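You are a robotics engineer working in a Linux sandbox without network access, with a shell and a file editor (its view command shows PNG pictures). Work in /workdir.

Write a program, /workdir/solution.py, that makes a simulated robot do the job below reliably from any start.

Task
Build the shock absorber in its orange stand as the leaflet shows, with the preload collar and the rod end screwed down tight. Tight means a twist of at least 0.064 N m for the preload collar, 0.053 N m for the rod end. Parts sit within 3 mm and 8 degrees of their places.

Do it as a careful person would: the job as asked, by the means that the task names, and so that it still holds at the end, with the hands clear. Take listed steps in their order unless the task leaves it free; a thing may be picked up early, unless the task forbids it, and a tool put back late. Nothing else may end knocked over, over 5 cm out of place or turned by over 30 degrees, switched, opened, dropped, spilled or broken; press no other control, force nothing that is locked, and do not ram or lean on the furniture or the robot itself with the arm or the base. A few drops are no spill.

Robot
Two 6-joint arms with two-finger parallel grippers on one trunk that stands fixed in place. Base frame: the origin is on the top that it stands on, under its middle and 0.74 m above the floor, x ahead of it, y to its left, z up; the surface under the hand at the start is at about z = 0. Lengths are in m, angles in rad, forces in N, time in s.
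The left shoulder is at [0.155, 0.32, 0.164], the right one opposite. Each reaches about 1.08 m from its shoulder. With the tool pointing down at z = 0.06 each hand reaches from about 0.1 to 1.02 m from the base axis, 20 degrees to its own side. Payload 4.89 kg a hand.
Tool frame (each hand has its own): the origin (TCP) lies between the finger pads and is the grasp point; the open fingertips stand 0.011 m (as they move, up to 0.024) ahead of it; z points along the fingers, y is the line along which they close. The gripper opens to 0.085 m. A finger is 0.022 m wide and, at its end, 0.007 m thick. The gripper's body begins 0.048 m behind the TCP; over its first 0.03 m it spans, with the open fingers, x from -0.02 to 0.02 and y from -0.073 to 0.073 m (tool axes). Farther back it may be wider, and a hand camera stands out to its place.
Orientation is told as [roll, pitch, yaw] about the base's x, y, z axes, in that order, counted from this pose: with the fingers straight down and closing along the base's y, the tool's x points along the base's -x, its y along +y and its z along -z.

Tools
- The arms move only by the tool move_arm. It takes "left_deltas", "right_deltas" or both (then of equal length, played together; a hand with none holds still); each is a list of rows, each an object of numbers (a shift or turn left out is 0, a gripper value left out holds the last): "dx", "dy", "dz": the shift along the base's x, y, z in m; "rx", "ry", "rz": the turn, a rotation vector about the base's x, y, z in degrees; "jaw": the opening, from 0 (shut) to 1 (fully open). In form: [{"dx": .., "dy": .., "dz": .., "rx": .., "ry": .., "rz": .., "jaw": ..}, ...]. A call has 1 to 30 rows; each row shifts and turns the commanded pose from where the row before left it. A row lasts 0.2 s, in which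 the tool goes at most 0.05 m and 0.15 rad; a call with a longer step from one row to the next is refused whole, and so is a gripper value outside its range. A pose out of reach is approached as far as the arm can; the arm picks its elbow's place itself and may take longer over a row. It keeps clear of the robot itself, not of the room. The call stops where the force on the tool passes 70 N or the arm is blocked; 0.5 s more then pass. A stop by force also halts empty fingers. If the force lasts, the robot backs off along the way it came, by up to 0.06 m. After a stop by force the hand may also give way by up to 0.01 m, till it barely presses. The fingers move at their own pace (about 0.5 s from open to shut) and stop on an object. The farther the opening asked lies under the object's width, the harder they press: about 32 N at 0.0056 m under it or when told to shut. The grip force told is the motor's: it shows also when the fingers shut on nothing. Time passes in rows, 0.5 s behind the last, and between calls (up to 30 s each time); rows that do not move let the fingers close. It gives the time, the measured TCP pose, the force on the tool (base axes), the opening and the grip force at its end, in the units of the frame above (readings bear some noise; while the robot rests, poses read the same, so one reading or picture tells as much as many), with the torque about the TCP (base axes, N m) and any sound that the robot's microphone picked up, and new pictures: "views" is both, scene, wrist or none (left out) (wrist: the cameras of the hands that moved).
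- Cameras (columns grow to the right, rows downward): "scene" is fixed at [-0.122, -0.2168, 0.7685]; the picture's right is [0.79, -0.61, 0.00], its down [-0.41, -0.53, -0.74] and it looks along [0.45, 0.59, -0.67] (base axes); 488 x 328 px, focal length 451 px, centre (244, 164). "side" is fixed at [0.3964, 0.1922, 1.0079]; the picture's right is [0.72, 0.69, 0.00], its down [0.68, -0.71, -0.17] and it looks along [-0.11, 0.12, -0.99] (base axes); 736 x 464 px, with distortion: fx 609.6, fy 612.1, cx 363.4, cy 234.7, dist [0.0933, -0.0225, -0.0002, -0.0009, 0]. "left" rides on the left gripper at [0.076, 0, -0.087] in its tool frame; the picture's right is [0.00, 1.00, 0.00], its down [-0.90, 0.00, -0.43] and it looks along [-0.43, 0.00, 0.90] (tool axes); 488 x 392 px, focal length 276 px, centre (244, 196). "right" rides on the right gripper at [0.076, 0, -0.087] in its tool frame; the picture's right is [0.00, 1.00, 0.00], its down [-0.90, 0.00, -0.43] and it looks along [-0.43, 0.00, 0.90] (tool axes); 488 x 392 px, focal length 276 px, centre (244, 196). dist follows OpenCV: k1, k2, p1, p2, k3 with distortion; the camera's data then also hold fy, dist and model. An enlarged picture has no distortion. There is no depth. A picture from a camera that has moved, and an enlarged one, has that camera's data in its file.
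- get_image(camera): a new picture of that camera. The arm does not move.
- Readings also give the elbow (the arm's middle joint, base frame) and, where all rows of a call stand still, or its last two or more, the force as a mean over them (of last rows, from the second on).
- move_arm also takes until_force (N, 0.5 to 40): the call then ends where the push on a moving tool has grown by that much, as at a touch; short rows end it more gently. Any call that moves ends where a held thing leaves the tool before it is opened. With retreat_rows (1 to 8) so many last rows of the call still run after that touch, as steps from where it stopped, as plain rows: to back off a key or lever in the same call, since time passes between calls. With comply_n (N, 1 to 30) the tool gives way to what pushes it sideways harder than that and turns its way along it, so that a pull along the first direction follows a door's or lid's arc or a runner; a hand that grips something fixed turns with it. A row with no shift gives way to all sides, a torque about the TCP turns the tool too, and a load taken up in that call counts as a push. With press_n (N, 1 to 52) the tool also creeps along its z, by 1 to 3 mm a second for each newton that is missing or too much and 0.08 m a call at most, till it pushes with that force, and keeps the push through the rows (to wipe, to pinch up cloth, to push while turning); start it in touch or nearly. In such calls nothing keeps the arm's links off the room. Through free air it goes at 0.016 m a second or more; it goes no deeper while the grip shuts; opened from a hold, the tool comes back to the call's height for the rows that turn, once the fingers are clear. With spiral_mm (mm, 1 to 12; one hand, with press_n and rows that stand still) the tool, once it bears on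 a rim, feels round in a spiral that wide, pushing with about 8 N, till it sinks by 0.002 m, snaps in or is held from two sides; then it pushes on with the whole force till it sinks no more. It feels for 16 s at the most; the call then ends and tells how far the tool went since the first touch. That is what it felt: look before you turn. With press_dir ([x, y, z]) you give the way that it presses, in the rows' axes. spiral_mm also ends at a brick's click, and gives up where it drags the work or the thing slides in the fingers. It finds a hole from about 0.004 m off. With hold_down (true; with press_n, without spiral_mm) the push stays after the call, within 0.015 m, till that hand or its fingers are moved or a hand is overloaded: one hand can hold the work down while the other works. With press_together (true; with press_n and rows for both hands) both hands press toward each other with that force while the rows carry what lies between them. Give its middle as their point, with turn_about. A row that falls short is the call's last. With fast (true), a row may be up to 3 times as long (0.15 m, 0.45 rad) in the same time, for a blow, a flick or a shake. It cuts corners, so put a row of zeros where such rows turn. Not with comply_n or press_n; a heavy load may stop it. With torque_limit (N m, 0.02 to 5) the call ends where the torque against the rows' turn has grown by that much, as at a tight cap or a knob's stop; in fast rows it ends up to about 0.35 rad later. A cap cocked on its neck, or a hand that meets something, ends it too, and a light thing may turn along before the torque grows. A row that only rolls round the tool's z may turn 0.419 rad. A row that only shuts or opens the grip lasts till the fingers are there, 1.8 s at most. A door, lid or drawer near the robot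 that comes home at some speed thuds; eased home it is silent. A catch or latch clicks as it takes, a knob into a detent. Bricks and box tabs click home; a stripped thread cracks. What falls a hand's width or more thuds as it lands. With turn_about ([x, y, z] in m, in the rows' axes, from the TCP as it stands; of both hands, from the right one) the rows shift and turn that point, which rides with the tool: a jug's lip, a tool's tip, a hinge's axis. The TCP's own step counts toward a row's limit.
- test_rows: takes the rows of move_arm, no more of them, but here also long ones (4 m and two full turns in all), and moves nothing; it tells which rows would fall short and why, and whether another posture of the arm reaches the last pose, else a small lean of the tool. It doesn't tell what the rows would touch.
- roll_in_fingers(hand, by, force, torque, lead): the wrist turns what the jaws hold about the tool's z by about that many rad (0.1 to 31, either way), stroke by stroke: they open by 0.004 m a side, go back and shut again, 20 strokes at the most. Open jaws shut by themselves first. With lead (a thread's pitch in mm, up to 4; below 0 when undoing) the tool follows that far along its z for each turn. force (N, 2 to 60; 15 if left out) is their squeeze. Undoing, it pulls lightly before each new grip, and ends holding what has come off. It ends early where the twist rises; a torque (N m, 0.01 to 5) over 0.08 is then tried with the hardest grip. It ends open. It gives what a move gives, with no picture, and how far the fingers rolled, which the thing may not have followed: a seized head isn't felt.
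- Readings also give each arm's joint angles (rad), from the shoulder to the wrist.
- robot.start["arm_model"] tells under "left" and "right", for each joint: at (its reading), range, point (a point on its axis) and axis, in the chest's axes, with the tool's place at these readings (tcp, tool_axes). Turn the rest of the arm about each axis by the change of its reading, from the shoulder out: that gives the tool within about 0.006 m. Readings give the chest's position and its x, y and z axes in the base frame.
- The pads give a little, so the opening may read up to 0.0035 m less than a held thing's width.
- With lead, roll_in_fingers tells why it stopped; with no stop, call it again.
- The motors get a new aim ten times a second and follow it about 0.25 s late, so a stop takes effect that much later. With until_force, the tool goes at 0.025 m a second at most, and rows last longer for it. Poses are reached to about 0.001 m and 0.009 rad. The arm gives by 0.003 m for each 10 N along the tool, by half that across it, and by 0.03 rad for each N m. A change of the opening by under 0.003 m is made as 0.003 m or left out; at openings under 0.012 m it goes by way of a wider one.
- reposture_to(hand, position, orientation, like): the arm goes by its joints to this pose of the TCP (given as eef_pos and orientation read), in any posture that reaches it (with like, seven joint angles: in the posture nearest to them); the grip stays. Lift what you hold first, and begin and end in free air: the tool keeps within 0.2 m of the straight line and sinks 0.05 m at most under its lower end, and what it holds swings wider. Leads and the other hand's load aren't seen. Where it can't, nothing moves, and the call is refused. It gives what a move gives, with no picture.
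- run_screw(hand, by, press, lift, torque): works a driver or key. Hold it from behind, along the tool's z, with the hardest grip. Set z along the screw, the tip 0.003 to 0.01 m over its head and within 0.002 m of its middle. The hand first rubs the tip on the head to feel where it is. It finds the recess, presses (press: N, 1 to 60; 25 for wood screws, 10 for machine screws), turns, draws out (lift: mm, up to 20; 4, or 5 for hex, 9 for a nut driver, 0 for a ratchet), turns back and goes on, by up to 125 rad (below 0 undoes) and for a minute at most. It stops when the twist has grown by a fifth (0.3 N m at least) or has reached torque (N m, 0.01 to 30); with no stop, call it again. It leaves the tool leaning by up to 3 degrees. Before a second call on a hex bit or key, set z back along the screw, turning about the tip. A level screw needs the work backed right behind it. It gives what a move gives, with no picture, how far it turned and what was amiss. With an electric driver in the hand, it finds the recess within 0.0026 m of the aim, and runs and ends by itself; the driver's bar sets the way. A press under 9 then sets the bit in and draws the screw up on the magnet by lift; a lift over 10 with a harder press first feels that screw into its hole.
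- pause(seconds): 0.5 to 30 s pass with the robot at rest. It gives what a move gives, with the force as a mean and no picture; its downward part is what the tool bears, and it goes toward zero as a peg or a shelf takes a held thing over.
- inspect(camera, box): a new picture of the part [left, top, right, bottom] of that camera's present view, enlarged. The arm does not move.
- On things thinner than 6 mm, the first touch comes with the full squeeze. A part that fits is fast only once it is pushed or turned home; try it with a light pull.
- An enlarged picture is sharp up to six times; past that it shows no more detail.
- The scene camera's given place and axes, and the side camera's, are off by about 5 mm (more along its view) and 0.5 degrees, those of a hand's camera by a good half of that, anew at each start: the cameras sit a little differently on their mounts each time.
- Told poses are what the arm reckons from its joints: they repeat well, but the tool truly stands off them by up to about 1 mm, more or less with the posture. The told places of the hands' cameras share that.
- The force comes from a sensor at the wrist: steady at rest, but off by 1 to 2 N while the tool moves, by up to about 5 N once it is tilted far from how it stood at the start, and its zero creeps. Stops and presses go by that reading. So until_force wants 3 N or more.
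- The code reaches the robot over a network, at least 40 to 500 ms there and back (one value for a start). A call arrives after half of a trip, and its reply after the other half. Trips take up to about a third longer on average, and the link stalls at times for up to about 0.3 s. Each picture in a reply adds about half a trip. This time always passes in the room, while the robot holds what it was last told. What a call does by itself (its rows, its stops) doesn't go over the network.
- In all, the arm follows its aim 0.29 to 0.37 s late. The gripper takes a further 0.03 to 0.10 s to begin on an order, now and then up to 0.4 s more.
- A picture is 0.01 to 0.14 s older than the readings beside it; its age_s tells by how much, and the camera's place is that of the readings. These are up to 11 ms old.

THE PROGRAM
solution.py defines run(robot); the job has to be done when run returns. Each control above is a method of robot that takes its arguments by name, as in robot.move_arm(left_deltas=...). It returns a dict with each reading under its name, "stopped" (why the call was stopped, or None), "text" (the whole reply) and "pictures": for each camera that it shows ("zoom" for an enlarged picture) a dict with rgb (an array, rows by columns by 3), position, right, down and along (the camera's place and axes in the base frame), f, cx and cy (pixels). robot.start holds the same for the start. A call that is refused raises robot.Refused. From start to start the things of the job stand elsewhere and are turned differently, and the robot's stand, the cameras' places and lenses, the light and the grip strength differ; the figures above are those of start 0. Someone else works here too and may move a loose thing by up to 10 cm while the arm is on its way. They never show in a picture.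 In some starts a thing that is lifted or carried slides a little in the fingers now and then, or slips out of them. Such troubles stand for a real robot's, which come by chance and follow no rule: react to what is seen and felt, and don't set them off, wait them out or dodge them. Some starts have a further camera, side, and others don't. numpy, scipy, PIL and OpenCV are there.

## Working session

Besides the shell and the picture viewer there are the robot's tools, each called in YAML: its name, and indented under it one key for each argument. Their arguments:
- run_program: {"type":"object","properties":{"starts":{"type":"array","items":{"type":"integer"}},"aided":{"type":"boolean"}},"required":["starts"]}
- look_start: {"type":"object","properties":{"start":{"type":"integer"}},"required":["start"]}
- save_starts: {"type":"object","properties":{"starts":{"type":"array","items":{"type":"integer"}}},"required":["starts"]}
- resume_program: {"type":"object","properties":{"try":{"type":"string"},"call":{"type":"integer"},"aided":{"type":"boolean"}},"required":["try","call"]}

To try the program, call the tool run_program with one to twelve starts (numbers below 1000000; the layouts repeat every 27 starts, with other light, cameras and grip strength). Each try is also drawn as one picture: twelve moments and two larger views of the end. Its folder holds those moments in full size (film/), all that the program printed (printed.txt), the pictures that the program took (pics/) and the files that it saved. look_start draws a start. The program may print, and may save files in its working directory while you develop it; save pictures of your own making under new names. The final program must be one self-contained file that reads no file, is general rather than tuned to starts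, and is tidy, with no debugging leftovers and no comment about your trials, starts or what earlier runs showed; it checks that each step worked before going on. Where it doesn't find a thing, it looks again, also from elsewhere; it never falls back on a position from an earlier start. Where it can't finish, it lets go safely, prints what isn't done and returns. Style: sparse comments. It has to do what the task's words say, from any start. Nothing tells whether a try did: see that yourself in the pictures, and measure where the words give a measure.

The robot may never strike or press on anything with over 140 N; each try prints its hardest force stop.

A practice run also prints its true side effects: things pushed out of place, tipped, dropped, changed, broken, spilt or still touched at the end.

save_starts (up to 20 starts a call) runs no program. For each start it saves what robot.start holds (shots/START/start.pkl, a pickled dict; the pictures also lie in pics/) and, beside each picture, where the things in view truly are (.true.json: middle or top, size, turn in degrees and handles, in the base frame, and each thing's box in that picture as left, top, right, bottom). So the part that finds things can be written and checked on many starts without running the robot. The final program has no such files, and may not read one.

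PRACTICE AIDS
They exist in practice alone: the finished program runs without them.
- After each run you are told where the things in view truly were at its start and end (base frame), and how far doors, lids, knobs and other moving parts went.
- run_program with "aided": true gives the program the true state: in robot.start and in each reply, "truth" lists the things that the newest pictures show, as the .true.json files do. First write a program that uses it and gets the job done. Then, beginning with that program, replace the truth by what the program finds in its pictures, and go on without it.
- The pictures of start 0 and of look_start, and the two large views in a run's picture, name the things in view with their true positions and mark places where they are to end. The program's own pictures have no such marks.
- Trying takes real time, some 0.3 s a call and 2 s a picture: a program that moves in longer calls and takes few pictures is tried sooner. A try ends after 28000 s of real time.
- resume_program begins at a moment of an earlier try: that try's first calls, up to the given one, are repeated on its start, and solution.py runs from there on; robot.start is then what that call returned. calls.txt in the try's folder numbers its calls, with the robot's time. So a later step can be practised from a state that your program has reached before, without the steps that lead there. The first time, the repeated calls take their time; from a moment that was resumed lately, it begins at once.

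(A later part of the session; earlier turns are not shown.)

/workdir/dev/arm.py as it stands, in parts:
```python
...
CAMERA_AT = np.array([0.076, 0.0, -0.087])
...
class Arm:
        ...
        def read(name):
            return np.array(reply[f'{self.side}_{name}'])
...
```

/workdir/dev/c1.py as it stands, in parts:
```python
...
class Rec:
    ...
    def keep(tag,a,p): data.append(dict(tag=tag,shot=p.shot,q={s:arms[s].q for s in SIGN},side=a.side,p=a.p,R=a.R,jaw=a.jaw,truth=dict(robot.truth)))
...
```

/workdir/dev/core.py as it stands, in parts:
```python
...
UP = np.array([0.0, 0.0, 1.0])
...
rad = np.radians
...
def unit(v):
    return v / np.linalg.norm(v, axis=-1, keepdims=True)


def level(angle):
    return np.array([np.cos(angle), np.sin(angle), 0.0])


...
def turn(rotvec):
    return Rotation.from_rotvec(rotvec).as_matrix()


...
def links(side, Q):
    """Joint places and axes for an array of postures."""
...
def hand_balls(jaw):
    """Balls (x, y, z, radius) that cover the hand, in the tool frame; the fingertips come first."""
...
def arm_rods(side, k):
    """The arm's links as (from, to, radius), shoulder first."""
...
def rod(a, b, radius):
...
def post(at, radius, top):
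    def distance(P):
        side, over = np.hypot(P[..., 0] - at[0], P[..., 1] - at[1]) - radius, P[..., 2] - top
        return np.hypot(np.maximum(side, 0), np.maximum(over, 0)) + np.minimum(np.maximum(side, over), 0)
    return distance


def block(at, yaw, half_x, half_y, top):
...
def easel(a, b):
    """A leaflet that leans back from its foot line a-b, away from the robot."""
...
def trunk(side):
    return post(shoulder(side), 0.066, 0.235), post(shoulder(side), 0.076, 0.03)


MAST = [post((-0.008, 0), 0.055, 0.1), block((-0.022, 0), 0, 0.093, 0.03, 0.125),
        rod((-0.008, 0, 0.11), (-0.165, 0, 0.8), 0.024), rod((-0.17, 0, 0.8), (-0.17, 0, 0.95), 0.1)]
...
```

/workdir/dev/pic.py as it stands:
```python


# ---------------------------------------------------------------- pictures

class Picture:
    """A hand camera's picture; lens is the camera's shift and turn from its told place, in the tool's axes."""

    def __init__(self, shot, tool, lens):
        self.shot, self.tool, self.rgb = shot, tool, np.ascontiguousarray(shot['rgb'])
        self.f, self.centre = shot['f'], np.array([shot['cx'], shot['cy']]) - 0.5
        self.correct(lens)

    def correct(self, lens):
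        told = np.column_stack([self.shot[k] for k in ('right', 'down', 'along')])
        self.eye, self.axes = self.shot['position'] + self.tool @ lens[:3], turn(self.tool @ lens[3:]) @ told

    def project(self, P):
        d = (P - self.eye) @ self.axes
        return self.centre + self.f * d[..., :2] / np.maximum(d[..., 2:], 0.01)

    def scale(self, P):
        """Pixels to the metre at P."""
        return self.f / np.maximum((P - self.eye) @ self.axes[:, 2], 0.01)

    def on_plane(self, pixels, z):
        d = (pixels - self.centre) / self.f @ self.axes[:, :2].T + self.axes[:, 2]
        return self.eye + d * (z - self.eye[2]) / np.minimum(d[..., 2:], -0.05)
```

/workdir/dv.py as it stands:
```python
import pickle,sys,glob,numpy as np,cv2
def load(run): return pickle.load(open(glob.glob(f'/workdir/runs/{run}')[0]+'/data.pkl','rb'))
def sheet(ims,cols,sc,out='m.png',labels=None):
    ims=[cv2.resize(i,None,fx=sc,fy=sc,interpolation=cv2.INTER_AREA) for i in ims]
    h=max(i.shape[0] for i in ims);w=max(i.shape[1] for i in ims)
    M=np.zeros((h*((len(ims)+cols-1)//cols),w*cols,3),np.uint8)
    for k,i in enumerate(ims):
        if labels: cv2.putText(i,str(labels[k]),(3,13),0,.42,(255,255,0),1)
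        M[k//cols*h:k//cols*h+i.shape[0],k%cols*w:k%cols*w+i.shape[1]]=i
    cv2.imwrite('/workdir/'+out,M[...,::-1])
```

View /workdir/m.png

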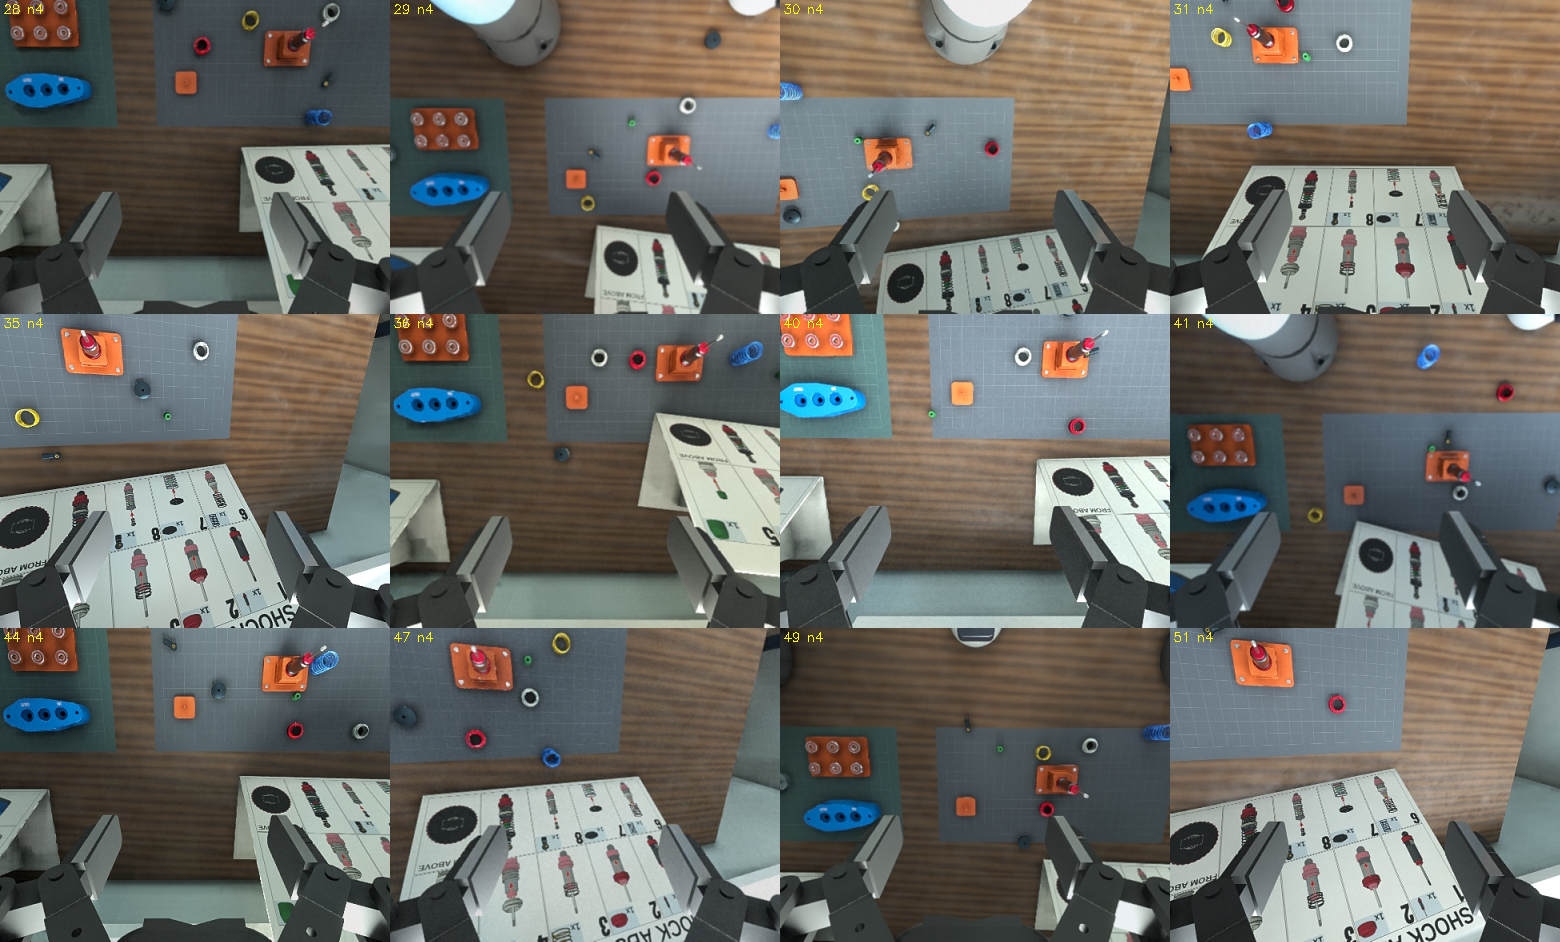

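```bash
cd /workdir; cat > dev/chart.py <<'EOF'


def likeness(rgb, colour):
    """How strongly each pixel shows a colour, from 0 to about 1."""
    r, g, b = np.moveaxis(rgb.astype(np.float32), -1, 0)
    high, low = np.maximum(np.maximum(r, g), b), np.minimum(np.minimum(r, g), b)
    if colour == 'white':
        return np.clip(2 * low - high, 0, None) / 255
    if colour == 'black':
        return np.clip(1 - (r + high) / 255, 0, None)
    excess = {'red': r - g - 2 * np.maximum(g - b, 0), 'orange': 3 * np.minimum(0.64 * r - g, g - b),
              'yellow': g - b - 1.5 * np.abs(r - g), 'green': 1.5 * (g - np.maximum(r, b)),
              'blue': 1.5 * (b - np.maximum(r, g)) - 0.2 * b}[colour]
    return np.clip(excess / (high + 25), 0, 1)


def in_sight(eye, P, solids):
    rays = eye + (P - eye)[:, None] * np.linspace(0, 1, 60)[:, None]
    return np.minimum.reduce([s(rays) for s in solids]).min(1) > 0


class Chart:
    """A whole picture laid flat on the table."""
    CELL = 0.0015

    def __init__(self, picture, jaw, middle, hiding):
        self.picture, self.hiding = picture, hiding
        self.corner = np.array([middle[0] - 0.36, middle[1] - 0.54, 0.006])
        self.P = self.place(np.moveaxis(np.mgrid[:480, :720], 0, -1))
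        free = np.pad(np.ones(np.array(picture.rgb.shape[:2]) - 4, np.uint8), 2)
        for ball in hand_balls(jaw)[:-8]:
            at = picture.eye + picture.tool @ (ball[:3] - CAMERA_AT)
            cv2.circle(free, picture.project(at).astype(int), int(1.2 * ball[3] * picture.scale(at)), 0, -1)
        pixels = picture.project(self.P).astype(np.float32)
        self.rgb = cv2.remap(picture.rgb, pixels, None, cv2.INTER_LINEAR, borderMode=cv2.BORDER_REPLICATE)
        self.seen = (cv2.remap(free, pixels, None, cv2.INTER_NEAREST) > 0) & (picture.scale(self.P) > 330)
        self.ground = cv2.medianBlur(self.rgb, 45).astype(np.float32) + 8

    def place(self, cells):
        return self.corner + self.CELL * cells @ np.eye(2, 3)

    def shows(self, P):
        cells = ((P - self.corner)[:, :2].T / self.CELL).round()
        seen = ndimage.map_coordinates(cv2.erode(self.seen.astype(np.uint8), np.ones((11, 11))), cells, order=0) > 0
        return seen & in_sight(self.picture.eye, P, self.hiding)

    def strength(self, colour):
        ratio = np.log((self.rgb + 8.0) / self.ground).astype(np.float32)
        if colour == 'white':
            return np.clip(ratio.min(-1), 0, 1) * np.clip(1 - 4 * np.ptp(self.rgb, axis=-1) / (self.rgb.max(-1) + 8.0), 0, 1)
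        if colour == 'black':
            return np.clip(-ratio[..., 0], 0, 1) * (np.ptp(self.rgb, axis=-1) < 0.45 * self.rgb.max(-1) + 8)
        return likeness(self.rgb, colour)

    def spots(self, colour, radius):
        """Patches of a colour that are about so large, as (strength, place), strongest first."""
        strength = self.strength(colour) * self.seen
        inner = cv2.GaussianBlur(strength, (0, 0), 0.7 * radius / self.CELL)
        peak = inner - cv2.GaussianBlur(strength, (0, 0), 1.8 * radius / self.CELL)
        cells = np.argwhere((peak == cv2.dilate(peak, np.ones((15, 15)))) & (peak > 0.015))
        P, values = self.place(cells), peak[tuple(cells.T)]
        shown = self.shows(P)
        return sorted(zip(values[shown], P[shown]), key=lambda spot: -spot[0])
EOF
cat > t1.py <<'EOF'
from dv import *
src=''.join(open('dev/'+f).read() for f in('core.py','pic.py','chart.py','arm.py')); exec(src)
STARTS=['027_start%d'%s for s in (28, 29, 30, 31, 35, 36, 40, 41, 44, 47, 49, 51)]
PC={'preload collar':('red',.015),'short spring':('yellow',.0135),'spring coupler':('white',.014),'bump stop':('green',.0065),'long spring':('blue',.016),'spring seat':('black',.014),'rod end':('black',.009)}
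def robot_solids(d):
    out=list(MAST)
    for side,q in d['q'].items():
        k=links(side,q); out+=list(trunk(side))+[rod(a[0],b[0],r) for a,b,r in arm_rods(side,k)[:4 if side==d['side'] else 9]]
    return out
def true_world(D):
    T=D[-1]['truth']; T={**T,**D[5]['truth']}
    S=np.array(T['shock body']['centre'])*[1,1,0]
    L=T['leaflet']; y=rad(L['yaw']); c=np.array(L['centre'])*[1,1,0]-.0965*level(y+np.pi/2)
    return T,S,(c-.21*level(y),c+.21*level(y))
def chart(d,hide):
    p=Picture(d['shot'],d['R'],np.zeros(6)); return Chart(p,d['jaw'],p.on_plane(np.array([244,150.]),0),robot_solids(d)+hide)
if __name__=='__main__':
  for r in STARTS:
    D=load(r); T,S,(a,b)=true_world(D)
    hide=[easel(a-[.005,0,0],b-[.005,0,0]),post(S,.017,.092),post(S,.005,.137),block(S+[1.38,0,0],0,1,3,3),block(S+[1.15,-1.45,0],0,1,1,.27)]
    C=[chart(d,hide) for d in D if d['tag']=='survey']
    line=r[9:]
    for n,(col,rr) in PC.items():
        sp=sorted([s for c in C for s in c.spots(col,rr)],key=lambda s:-s[0]); keep=[]
        for s in sp:
            if all(np.linalg.norm(s[1]-k[1])>.02 for k in keep) and abs(s[1][1]-S[1])<.45: keep.append(s)
        e=[np.linalg.norm((k[1]-T[n]['centre'])[:2]) for k in keep]; i=int(np.argmin(e))
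        other=max([k[0] for j,k in enumerate(keep) if j!=i]+[0])
        line+=' | %s #%d %.2f/%.2f %dmm'%(col[:3],i,keep[i][0],other,e[i]*1000)
    print(line)
EOF
time python3 t1.py
```

```text
28 | red #0 0.27/0.07 4mm | yel #0 0.12/0.02 4mm | whi #0 0.11/0.04 8mm | gre #0 0.26/0.03 3mm | blu #0 0.21/0.16 13mm | bla #0 0.29/0.22 4mm | bla #3 0.30/0.39 3mm
29 | red #0 0.26/0.06 3mm | yel #0 0.15/0.02 2mm | whi #0 0.12/0.04 4mm | gre #0 0.29/0.02 5mm | blu #1 0.12/0.17 4mm | bla #0 0.44/0.34 6mm | bla #2 0.33/0.48 4mm
30 | red #0 0.31/0.08 4mm | yel #0 0.12/0.02 4mm | whi #0 0.13/0.07 9mm | gre #0 0.28/0.02 4mm | blu #2 0.09/0.13 8mm | bla #0 0.40/0.25 8mm | bla #1 0.36/0.45 8mm
31 | red #0 0.22/0.09 1mm | yel #0 0.16/0.02 5mm | whi #0 0.11/0.05 6mm | gre #0 0.29/0.04 4mm | blu #0 0.20/0.14 7mm | bla #0 0.41/0.26 4mm | bla #1 0.39/0.49 5mm
35 | red #0 0.26/0.08 1mm | yel #0 0.11/0.02 4mm | whi #0 0.10/0.06 11mm | gre #0 0.27/0.03 2mm | blu #0 0.18/0.15 4mm | bla #0 0.36/0.26 2mm | bla #3 0.32/0.40 5mm
36 | red #0 0.26/0.06 5mm | yel #0 0.13/0.02 9mm | whi #0 0.13/0.08 11mm | gre #0 0.26/0.03 11mm | blu #2 0.15/0.18 15mm | bla #0 0.32/0.21 5mm | bla #3 0.29/0.36 6mm
40 | red #0 0.27/0.08 4mm | yel #0 0.11/0.00 10mm | whi #0 0.11/0.03 1mm | gre #0 0.27/0.02 6mm | blu #1 0.12/0.12 12mm | bla #0 0.33/0.19 8mm | bla #2 0.30/0.38 6mm
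41 | red #0 0.30/0.10 4mm | yel #0 0.14/0.00 9mm | whi #0 0.09/0.04 4mm | gre #0 0.22/0.00 8mm | blu #2 0.18/0.19 8mm | bla #0 0.32/0.23 9mm | bla #2 0.25/0.36 6mm
44 | red #0 0.26/0.06 5mm | yel #0 0.13/0.02 10mm | whi #0 0.12/0.08 11mm | gre #0 0.28/0.04 3mm | blu #0 0.16/0.16 3mm | bla #0 0.32/0.25 10mm | bla #2 0.33/0.37 8mm
47 | red #0 0.30/0.06 3mm | yel #0 0.13/0.02 2mm | whi #0 0.12/0.04 3mm | gre #0 0.24/0.02 2mm | blu #0 0.21/0.16 10mm | bla #0 0.27/0.22 5mm | bla #3 0.28/0.35 7mm
49 | red #0 0.28/0.06 4mm | yel #0 0.14/0.02 2mm | whi #0 0.13/0.09 6mm | gre #0 0.28/0.03 1mm | blu #0 0.21/0.17 6mm | bla #0 0.32/0.22 5mm | bla #2 0.31/0.38 10mm
51 | red #0 0.27/0.09 2mm | yel #0 0.15/0.00 0mm | whi #0 0.14/0.04 5mm | gre #0 0.26/0.00 1mm | blu #0 0.18/0.15 7mm | bla #0 0.33/0.22 6mm | bla #2 0.30/0.40 5mm
real	0m16.742s
user	0m16.772s
sys	0m0.245s
```

```bash
cd /workdir; cat >> dev/chart.py <<'EOF'

    def patches(self, colour):
        """The outlines of all that has a strong colour, as (middle, yaw, length, width)."""
        mask = ((likeness(self.rgb, colour) > 0.25) & self.seen).astype(np.uint8)
        mask = cv2.morphologyEx(mask, cv2.MORPH_CLOSE, np.ones((5, 5)))
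        found = []
        for contour in cv2.findContours(mask.T.copy(), cv2.RETR_EXTERNAL, cv2.CHAIN_APPROX_SIMPLE)[0]:
            middle, size, yaw = cv2.minAreaRect(contour)
            if min(size) > 4:
                found.append((self.place(np.array(middle)), rad(yaw), *(self.CELL * np.array(size))))
        return found

    def paper_edge(self):
        """Points where, going ahead, the table gives way to something light and broad."""
        light = cv2.GaussianBlur(self.rgb.min(-1).astype(np.float32) + 8, (0, 0), 1)
        before = ndimage.maximum_filter1d(light, 15, axis=0, origin=7)
        after = np.minimum(ndimage.maximum_filter1d(light, 5, axis=0, origin=-2), self.ground.min(-1)[np.r_[12:480, [479] * 12]])
        step = np.log(after[4:] / before[:-4]) * cv2.erode(self.seen.astype(np.uint8), np.ones((9, 3)))[2:-2]
        P = self.P[2:-2][(step > 0.2) & (step == ndimage.maximum_filter1d(step, 15, axis=0))][::2]
        return P[in_sight(self.picture.eye, P, self.hiding)] * [1, 1, 0]


def leaflet_foot(P):
    """The ends of the longest straight run among the points, drawn out to a leaflet's width."""
    best = P[:0]
    for yaw in rad(np.arange(-35, 35, 0.5)) if len(P) else ():
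        ahead = P @ level(yaw)
        order = np.sort(ahead)
        first = order[np.argmax(np.searchsorted(order, order + 0.01) - np.arange(len(order)))]
        on = P[(ahead >= first) & (ahead <= first + 0.01)]
        if len(on) > len(best):
            best, along = on, level(yaw + np.pi / 2)
    if len(best) < 30:
        return None
    low, high = np.percentile((best - best.mean(0)) @ along, [0.5, 99.5])
    spare = max(0.42 - (high - low), 0.005)
    return best.mean(0) + (low - spare) * along, best.mean(0) + (high + spare) * along
EOF
cat > t2.py <<'EOF'
from t1 import *
for r in STARTS+['026_start0','026_start5']:
    D=load(r)
    try: T,S,(a,b)=true_world(D)
    except KeyError: continue
    if r[:3]=='026': continue
    C=[chart(d,[post(S,.017,.092),post(S,.005,.137)]) for d in D if d['tag']=='survey']
    P=np.vstack([c.paper_edge() for c in C]); d=P-S; P=P[(d[:,0]>.05)&(d[:,0]<.35)&(abs(d[:,1])<.46)]
    f=leaflet_foot(P)
    c=chart(D[0],[])
    print(r[9:],len(P),f and ((f[0]-b)[:2].round(3),(f[1]-a)[:2].round(3)),[((m-S)[:2].round(3),round(l,3),round(w,3)) for m,y,l,w in c.patches('orange')])
EOF
python3 t2.py | sed 's/array//g; s/np.float64//g'
```

```text
28 862 (([-0.001,  0.003]), ([-0.001,  0.018])) [(([0.004, 0.001]), (0.081), (0.056)), (([ 0.063, -0.188]), (0.034), (0.036)), (([-0.04 , -0.444]), (0.119), (0.076))]
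29 907 (([-0.004, -0.002]), ([-0.002,  0.013])) [(([0.   , 0.004]), (0.068), (0.057)), (([ 0.06 , -0.189]), (0.04), (0.039))]
30 768 (([ 0.003, -0.033]), ([-0.002,  0.004])) [(([-0.005,  0.006]), (0.069), (0.056)), (([-0.049, -0.45 ]), (0.12), (0.076))]
31 765 (([-0.003, -0.001]), ([0.001, 0.02 ])) [(([-0.003, -0.002]), (0.074), (0.057)), (([ 0.053, -0.189]), (0.018), (0.016))]
35 1132 (([-0.   , -0.006]), ([0.002, 0.011])) [(([ 0.004, -0.003]), (0.082), (0.056)), (([ 0.063, -0.192]), (0.032), (0.03)), (([-0.043, -0.451]), (0.12), (0.076))]
36 1096 (([-0.011, -0.159]), ([0.005, 0.01 ])) [(([0.005, 0.004]), (0.082), (0.057)), (([ 0.065, -0.186]), (0.038), (0.038)), (([-0.04 , -0.447]), (0.078), (0.122))]
40 913 (([ 0.   , -0.002]), ([0.004, 0.007])) [(([-0.004, -0.005]), (0.069), (0.046)), (([-0.046, -0.456]), (0.123), (0.076))]
41 934 (([-0.001, -0.01 ]), ([ 0.002, -0.002])) [(([-0.003,  0.002]), (0.081), (0.054)), (([ 0.057, -0.187]), (0.039), (0.034))]
44 1026 (([-0.008, -0.005]), ([-0.004,  0.015])) [(([-0.002, -0.004]), (0.081), (0.057)), (([ 0.057, -0.191]), (0.032), (0.033)), (([-0.047, -0.448]), (0.119), (0.075))]
47 983 (([-0.   , -0.011]), ([-0.   ,  0.009])) [(([ 0.002, -0.008]), (0.075), (0.056)), (([ 0.062, -0.192]), (0.033), (0.033)), (([-0.043, -0.452]), (0.12), (0.075))]
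49 702 (([-0.005, -0.006]), ([-0.001,  0.011])) [(([-0.001, -0.001]), (0.08), (0.056)), (([ 0.057, -0.187]), (0.038), (0.034)), (([-0.047, -0.442]), (0.119), (0.075))]
51 1096 (([0.001, 0.004]), ([-0.001,  0.02 ])) [(([-0.004, -0.005]), (0.072), (0.05)), (([ 0.057, -0.189]), (0.009), (0.012)), (([-0.045, -0.449]), (0.12), (0.075))]
```

```bash
cd /workdir; python3 - <<'EOF'
from dv import *
ims=[];lab=[]
for s in (29,40,49):
    for t in ('oblique','hover'):
        for d in load(f'027_start{s}'):
            if d['tag'] in [t+' '+n for n in ('spring seat','rod end','long spring')]: ims.append(d['shot']['rgb']); lab.append(f"{s} {d['tag']}")
sheet(ims,6,.54,labels=lab)
EOF
```

```text
(no output)
```

View /workdir/m.png

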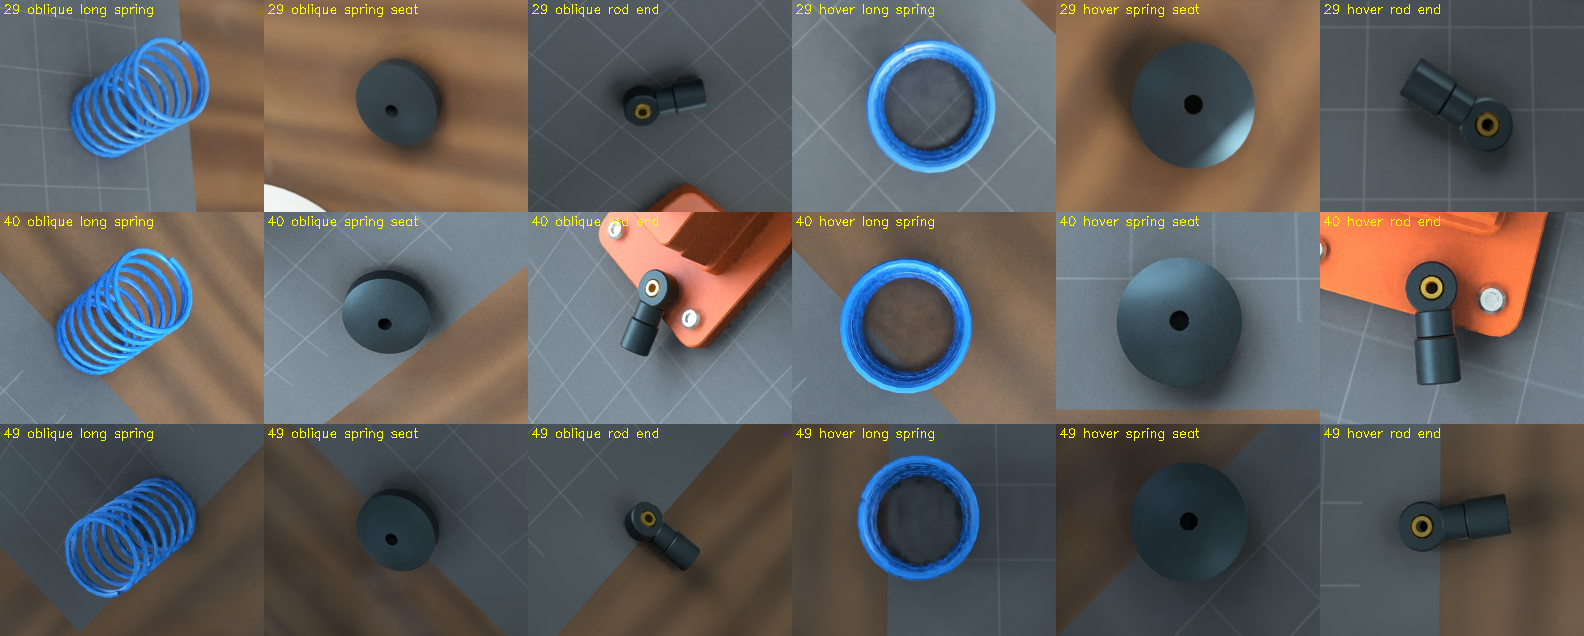

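```bash
cd /workdir; cat > dev/shape.py <<'EOF'


# ---------------------------------------------------------------- shapes

def rings(*profile):
    """Points of the circles (radius, height) round the z axis; in mm, returned in m."""
    a = np.linspace(0, 2 * np.pi, 48, endpoint=False)
    return np.vstack([np.column_stack([r * np.cos(a), r * np.sin(a), z + 0 * a]) for r, z in profile]) / 1000


def across(points):
    """Rings laid on their side to make the rod end's eye, with its bore along y."""
    return points[:, [0, 2, 1]] + 0.0213 * UP


class Shape:
    """Convex pieces that give the silhouette, and rims with the direction they are seen from."""

    def __init__(self, name, colour, pieces, rims=(), seat=None, grip=0.001, either_way=False):
        self.name, self.colour, self.pieces, self.rims = name, colour, pieces, rims
        self.seat, self.grip, self.either_way = seat, grip, either_way
        self.points = np.vstack(pieces)
        self.height, self.radius = self.points[:, 2].max(), self.points[:, 0].max()


def bore(radius, height):
    return [(rings((radius, 0)), -UP), (rings((radius, height)), UP)]


COLLAR = Shape('preload collar', 'red', [rings((14.8, 0), (14.8, 8.5)), rings((11.4, 8.5), (11.4, 12.5))],
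               bore(10.4, 12.5), seat=0.0442)
SHORT_SPRING = Shape('short spring', 'yellow', [rings((13.5, 0.8), (13.5, 17.2))],
                     seat=0.049, grip=0.003, either_way=True)
COUPLER = Shape('spring coupler', 'white', [rings((14, 3.7), (14, 9.3)), rings((11, 0), (11, 13))],
                bore(10.5, 13), seat=0.0635, either_way=True)
BUMP_STOP = Shape('bump stop', 'green', [rings((6.5, 0), (6.5, 8.5), (5, 13))], bore(2.3, 13), seat=0.092)
LONG_SPRING = Shape('long spring', 'blue', [rings((13.5, 0.8), (13.5, 45.2))],
                    seat=0.073, grip=0.018, either_way=True)
SEAT = Shape('spring seat', 'black', [rings((14, 3.5), (14, 8), (3, 12)), rings((11.3, 0), (11.3, 3.5))],
             bore(2.3, 12), seat=0.1155)
ROD_END = Shape('rod end', 'black',
                [rings((5, 0), (5, 10.4)), rings((4.4, 10.4), (4.4, 18)), across(rings((6, -3.3), (6, 3.3)))],
                [(across(rings((3, 3.4 * s))), np.array([0, s, 0])) for s in (-1, 1)], seat=0.1318)
PARTS = [COLLAR, SHORT_SPRING, COUPLER, BUMP_STOP, LONG_SPRING, SEAT, ROD_END]
STAND = Shape('stand', 'orange', [np.vstack([rings((5, 0), (5, 6)) + [x, y, 0] for x in (-0.026, 0.026)
                                             for y in (-0.033, 0.033)])])
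ROD_TIP = Shape('rod', 'white', [rings((2, -1.5), (2, -0.5))])


class Pose:
    """Where a shape's origin is and how it is turned."""

    def __init__(self, shape, p, R=np.eye(3), match=0.0):
        self.shape, self.p, self.R, self.match = shape, np.array(p, float), R, match
        self.axis = R[:, 2]
        self.middle = self.p + self.axis * shape.height / 2

    def place(self, points):
        return self.p + points @ self.R.T

    def moved(self, shift, spin=np.zeros(3)):
        """Shifted, and turned about its middle."""
        return Pose(self.shape, self.middle + shift + turn(spin) @ (self.p - self.middle), turn(spin) @ self.R, self.match)

    def outline(self, picture):
        """Points along the edges that the picture would show, with their normals in the picture."""
        rims = [points for points, facing in self.shape.rims if self.R @ facing @ unit(picture.eye - self.p) > 0.3]
        loops = []
        for piece in self.shape.pieces + rims:
            P = self.place(piece)
            hull = cv2.convexHull(picture.project(P).astype(np.float32), returnPoints=False)[:, 0]
            P = P[np.r_[hull, hull[0]]]
            corners = picture.project(P)
            sides = np.diff(corners, axis=0)
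            normals = unit(sides[:, ::-1] * [1, -1] + 1e-9)
            way = np.r_[0, np.cumsum(np.linalg.norm(sides, axis=1))]
            at = np.linspace(0, way[-1], int(way[-1] / picture.scale(self.p) / 0.0012) + 12, endpoint=False)
            loops.append((np.column_stack([np.interp(at, way, c) for c in P.T]),
                          normals[np.searchsorted(way, at, 'right') - 1], normals, (normals * corners[:-1]).sum(1)))
        points, normals = [], []
        for i, (P, N, _, _) in enumerate(loops):
            free = np.ones(len(P), bool)
            for j, (_, _, sides, offsets) in enumerate(loops[:len(self.shape.pieces)]):
                if j != i and i < len(self.shape.pieces):
                    free &= (picture.project(P) @ sides.T - offsets).max(1) > 0
            points.append(P[free])
            normals.append(N[free])
        return np.vstack(points), np.vstack(normals)


def sample(image, pixels):
    return cv2.remap(image, pixels.astype(np.float32), None, cv2.INTER_LINEAR)


class Edges:
    """The sharp edges of a picture that border on one colour."""

    def __init__(self, picture, colour):
        self.picture = picture
        light = np.log(picture.rgb.astype(np.float32) + 12)
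        sharp = cv2.GaussianBlur(light, (0, 0), 1.3) - 0.8 * cv2.GaussianBlur(light, (0, 0), 4)
        self.dy, self.dx = np.gradient(sharp, axis=(0, 1))
        self.grain = 3 * np.median(np.linalg.norm(self.dx, axis=-1)) + 0.004
        own = np.clip(likeness(cv2.GaussianBlur(picture.rgb, (0, 0), 1), colour) / 0.3, 0.1, 1)
        self.own = cv2.GaussianBlur(cv2.dilate(own, np.ones((9, 9))), (0, 0), 1.5)

    def strength(self, dx, dy, nx, ny):
        along, aside = (np.linalg.norm(v, axis=-1) for v in (dx * nx + dy * ny, dy * nx - dx * ny))
        return np.maximum(along - aside, 0) / self.grain

    def search(self, poses, reach, keep=3):
        """The best of the poses, each slid across the line of sight to where it matches best."""
        picture, found = self.picture, []
        pad = int(reach * picture.scale(poses[0].middle) / 2) + 1
        maps = []
        for a in np.arange(12) * np.pi / 12:
            s = self.strength(self.dx, self.dy, np.float32(np.cos(a)), np.float32(np.sin(a)))
            s = cv2.GaussianBlur(cv2.dilate(s * s / (s * s + 1) * self.own, np.ones((3, 3))), (0, 0), 1.5)
            maps.append(np.pad(s[::2, ::2], 2 * pad))
        for pose in poses:
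            P, N = pose.outline(picture)
            ways = np.round(np.arctan2(N[:, 1], N[:, 0]) / np.pi * 12).astype(int) % 12
            total = np.zeros((2 * pad + 1,) * 2, np.float32)
            for (u, v), way in zip(np.round(picture.project(P) / 2).astype(int) + pad, ways):
                window = maps[way][max(v, 0):v + 2 * pad + 1, max(u, 0):u + 2 * pad + 1]
                if window.shape == total.shape:
                    total += window
            shift = 2 * (np.array(np.unravel_index(total.argmax(), total.shape))[::-1] - pad)
            found.append((total.max() / len(P), pose, shift))
        return [(pose, shift) for _, pose, shift in sorted(found, key=lambda f: -f[0])[:keep]]

    def offsets(self, pose, width):
        """For each outline point, how far outward (m) the strongest edge near it lies, and its weight."""
        P, N = pose.outline(self.picture)
        scale = self.picture.scale(P)
        steps = np.linspace(-1, 1, 33) * max(width, 1.5 / scale.mean())
        pixels = self.picture.project(P)[:, None] + N[:, None] * (steps * scale[:, None])[..., None]
        s = self.strength(sample(self.dx, pixels), sample(self.dy, pixels), N[:, :1, None], N[:, 1:, None])
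        own = sample(self.own, pixels)
        best = np.arange(len(P)), (s * own * (1 - 0.6 * (steps / steps[-1]) ** 2)).argmax(1)
        return P, N, steps[best[1]], s[best] ** 2 / (s[best] ** 2 + 1) * own[best]


FREE = np.eye(6)
ON_TABLE, ANYWHERE = FREE[[0, 1, 5]], FREE[:3]


def refine(pose, views, freedom):
    """Fits the pose to the edges of the views; the rows of freedom are the shifts and turns allowed."""
    for width in (0.0012, 0.0012, 0.0008, 0.0006, 0.0004):
        rows, gaps, weights = [], [], []
        for view in views:
            P, N, gap, weight = view.offsets(pose, width)
            outward = unit(np.cross(np.cross(view.picture.eye - P, N @ view.picture.axes[:, :2].T), view.picture.eye - P))
            rows.append(np.hstack([outward, np.cross(P - pose.middle, outward) / 0.02]) @ freedom.T)
            gaps.append(gap)
            weights.append(weight)
        rows, gaps, weights = np.vstack(rows), np.hstack(gaps), np.hstack(weights)
        step = np.zeros(len(freedom))
        for _ in range(4):
            w = weights / (1 + ((gaps - rows @ step) / (0.3 * width)) ** 2)
            step = np.linalg.solve((rows.T * w) @ rows + 0.03 * np.eye(len(step)), rows.T @ (w * gaps))
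        pose = pose.moved((step @ freedom)[:3], (step @ freedom)[3:] / 0.02)
    pose.match = np.mean([view.offsets(pose, 0.0003)[3].mean() for view in views])
    return pose


def match(picture, poses, reach, freedom=ON_TABLE):
    """The best fit to the picture, starting from any of the poses within reach of their places."""
    edges, fits = Edges(picture, poses[0].shape.colour), []
    for pose, shift in edges.search(poses, reach, 4):
        ray = picture.ray(picture.project(pose.middle) + shift)
        ways = np.column_stack([freedom[0, :3], freedom[1, :3], -ray])
        fits.append(refine(pose.moved(ways[:, :2] @ np.linalg.solve(ways, picture.eye - pose.middle)[:2]), [edges], freedom))
    return max(fits, key=lambda pose: pose.match)


def resting(shape, at, axis, floor=0.0):
    """The shape with its axis that way, its middle over a place and its lowest point on the floor."""
    side = unit(np.cross(UP, axis)) if abs(axis[2]) < 0.999 else level(0)
    R = np.column_stack([side, np.cross(axis, side), axis])
    p = at - axis * shape.height / 2
    return Pose(shape, [p[0], p[1], floor - (shape.points @ R[2]).min()], R)


def lying(shape, at, floor=0.0):
    slope = -0.085 if shape is ROD_END else 0.0
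    return [resting(shape, at, unit(level(a) + slope * UP), floor)
            for a in rad(np.arange(0, 180 if shape.either_way else 360, 10))]
EOF
python3 - <<'EOF'
p=open('/workdir/dev/pic.py').read()
p=p[:p.index('    def on_plane')]+'''    def ray(self, pixel):
        return unit(self.axes @ np.r_[pixel - self.centre, self.f])
'''
open('/workdir/dev/pic.py','w').write(p)
p=open('/workdir/t1.py').read()
p=p.replace("'chart.py',","'chart.py','shape.py',").replace("p.on_plane(np.array([244,150.]),0)","p.eye-p.ray(np.array([244,150.]))*p.eye[2]/p.ray(np.array([244,150.]))[2]")
p=p.replace("if __name__","""def draw(pic,pose,col=(255,0,255),im=None):
    im=pic.rgb.copy() if im is None else im
    for u in pic.project(pose.outline(pic)[0]): cv2.circle(im,(int(round(u[0]*8)),int(round(u[1]*8))),10,col,-1,cv2.LINE_AA,3)
    return im
BY={s.name:s for s in PARTS}
if __name__""")
open('/workdir/t1.py','w').write(p)
EOF
cat > t3.py <<'EOF'
from t1 import *
import time
res={}; ims=[];lab=[]
for r in STARTS:
    D=load(r)
    for d in D:
        t=d['tag'].split(' ',1)
        if t[0] not in('oblique','hover'): continue
        s=BY[t[1]]; pic=Picture(d['shot'],d['R'],np.zeros(6)); at=np.array(d['truth'][t[1]]['centre'])
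        t0=time.time()
        H={'up':[resting(s,at,UP)],'down':[resting(s,at,-UP)],'lie':lying(s,at)}
        F={k:match(pic,v,.015) for k,v in H.items()}
        good=F['lie' if s is ROD_END else 'up']
        other=BY[{'spring seat':'rod end','rod end':'spring seat'}.get(t[1],'spring seat')]
        o=match(pic,[resting(other,at,UP)]+lying(other,at),.015).match
        res.setdefault(d['tag'],[]).append([F[k].match for k in H]+[o,1000*np.linalg.norm((good.middle-at)[:2]),time.time()-t0])
        if r[-2:] in('29','40','49') and t[0]=='oblique': ims.append(draw(pic,good)[40:350,70:420]); lab.append('%.2f'%good.match)
for k,v in sorted(res.items()):
    v=np.array(v); print('%-24s'%k,' '.join('%s %.2f-%.2f'%(n,v[:,i].min(),v[:,i].max()) for i,n in enumerate(['up','down','lie','other','err','t'])),'up-down %.2f'%(v[:,0]-v[:,1]).min())
sheet(ims,7,.64,labels=lab)
EOF
time python3 t3.py
```

```text
hover bump stop          up 0.91-0.99 down 0.87-0.98 lie 0.45-0.57 other 0.30-0.52 err 0.98-5.04 t 0.55-0.64 up-down -0.01
hover long spring        up 0.69-0.99 down 0.69-0.99 lie 0.32-0.40 other 0.54-0.76 err 0.81-6.10 t 0.55-0.64 up-down -0.00
hover preload collar     up 0.91-0.99 down 0.80-0.99 lie 0.38-0.48 other 0.42-0.80 err 0.42-5.89 t 0.56-0.65 up-down -0.00
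hover rod end            up 0.51-0.70 down 0.63-0.87 lie 0.85-0.98 other 0.48-0.58 err 0.37-5.88 t 0.57-0.67 up-down -0.29
hover short spring       up 0.74-1.00 down 0.75-1.00 lie 0.42-0.52 other 0.52-0.81 err 0.34-5.91 t 0.56-0.64 up-down -0.03
hover spring coupler     up 0.87-1.00 down 0.87-1.00 lie 0.44-0.52 other 0.40-0.81 err 0.66-6.19 t 0.54-0.63 up-down -0.00
hover spring seat        up 0.48-0.93 down 0.50-0.94 lie 0.36-0.50 other 0.33-0.45 err 0.87-6.09 t 0.58-0.67 up-down -0.02
oblique bump stop        up 0.73-0.99 down 0.65-0.94 lie 0.56-0.77 other 0.29-0.53 err 1.40-6.66 t 0.54-0.64 up-down 0.05
oblique long spring      up 0.70-0.98 down 0.70-0.98 lie 0.57-0.70 other 0.68-0.88 err 1.76-7.88 t 0.53-0.60 up-down -0.01
oblique preload collar   up 0.77-0.99 down 0.70-0.98 lie 0.61-0.80 other 0.64-0.87 err 0.90-5.95 t 0.56-0.67 up-down 0.01
oblique rod end          up 0.33-0.62 down 0.37-0.60 lie 0.65-0.99 other 0.36-0.60 err 1.90-10.35 t 0.56-0.66 up-down -0.11
oblique short spring     up 0.46-1.00 down 0.46-1.00 lie 0.51-0.96 other 0.64-0.88 err 0.85-5.19 t 0.53-0.62 up-down -0.08
oblique spring coupler   up 0.58-0.99 down 0.56-0.99 lie 0.52-0.81 other 0.57-0.88 err 1.37-5.35 t 0.53-0.63 up-down -0.00
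oblique spring seat      up 0.80-0.98 down 0.78-0.97 lie 0.59-0.76 other 0.39-0.51 err 0.28-7.57 t 0.56-0.65 up-down -0.03
real	1m34.014s
user	1m20.796s
sys	0m13.593s
```

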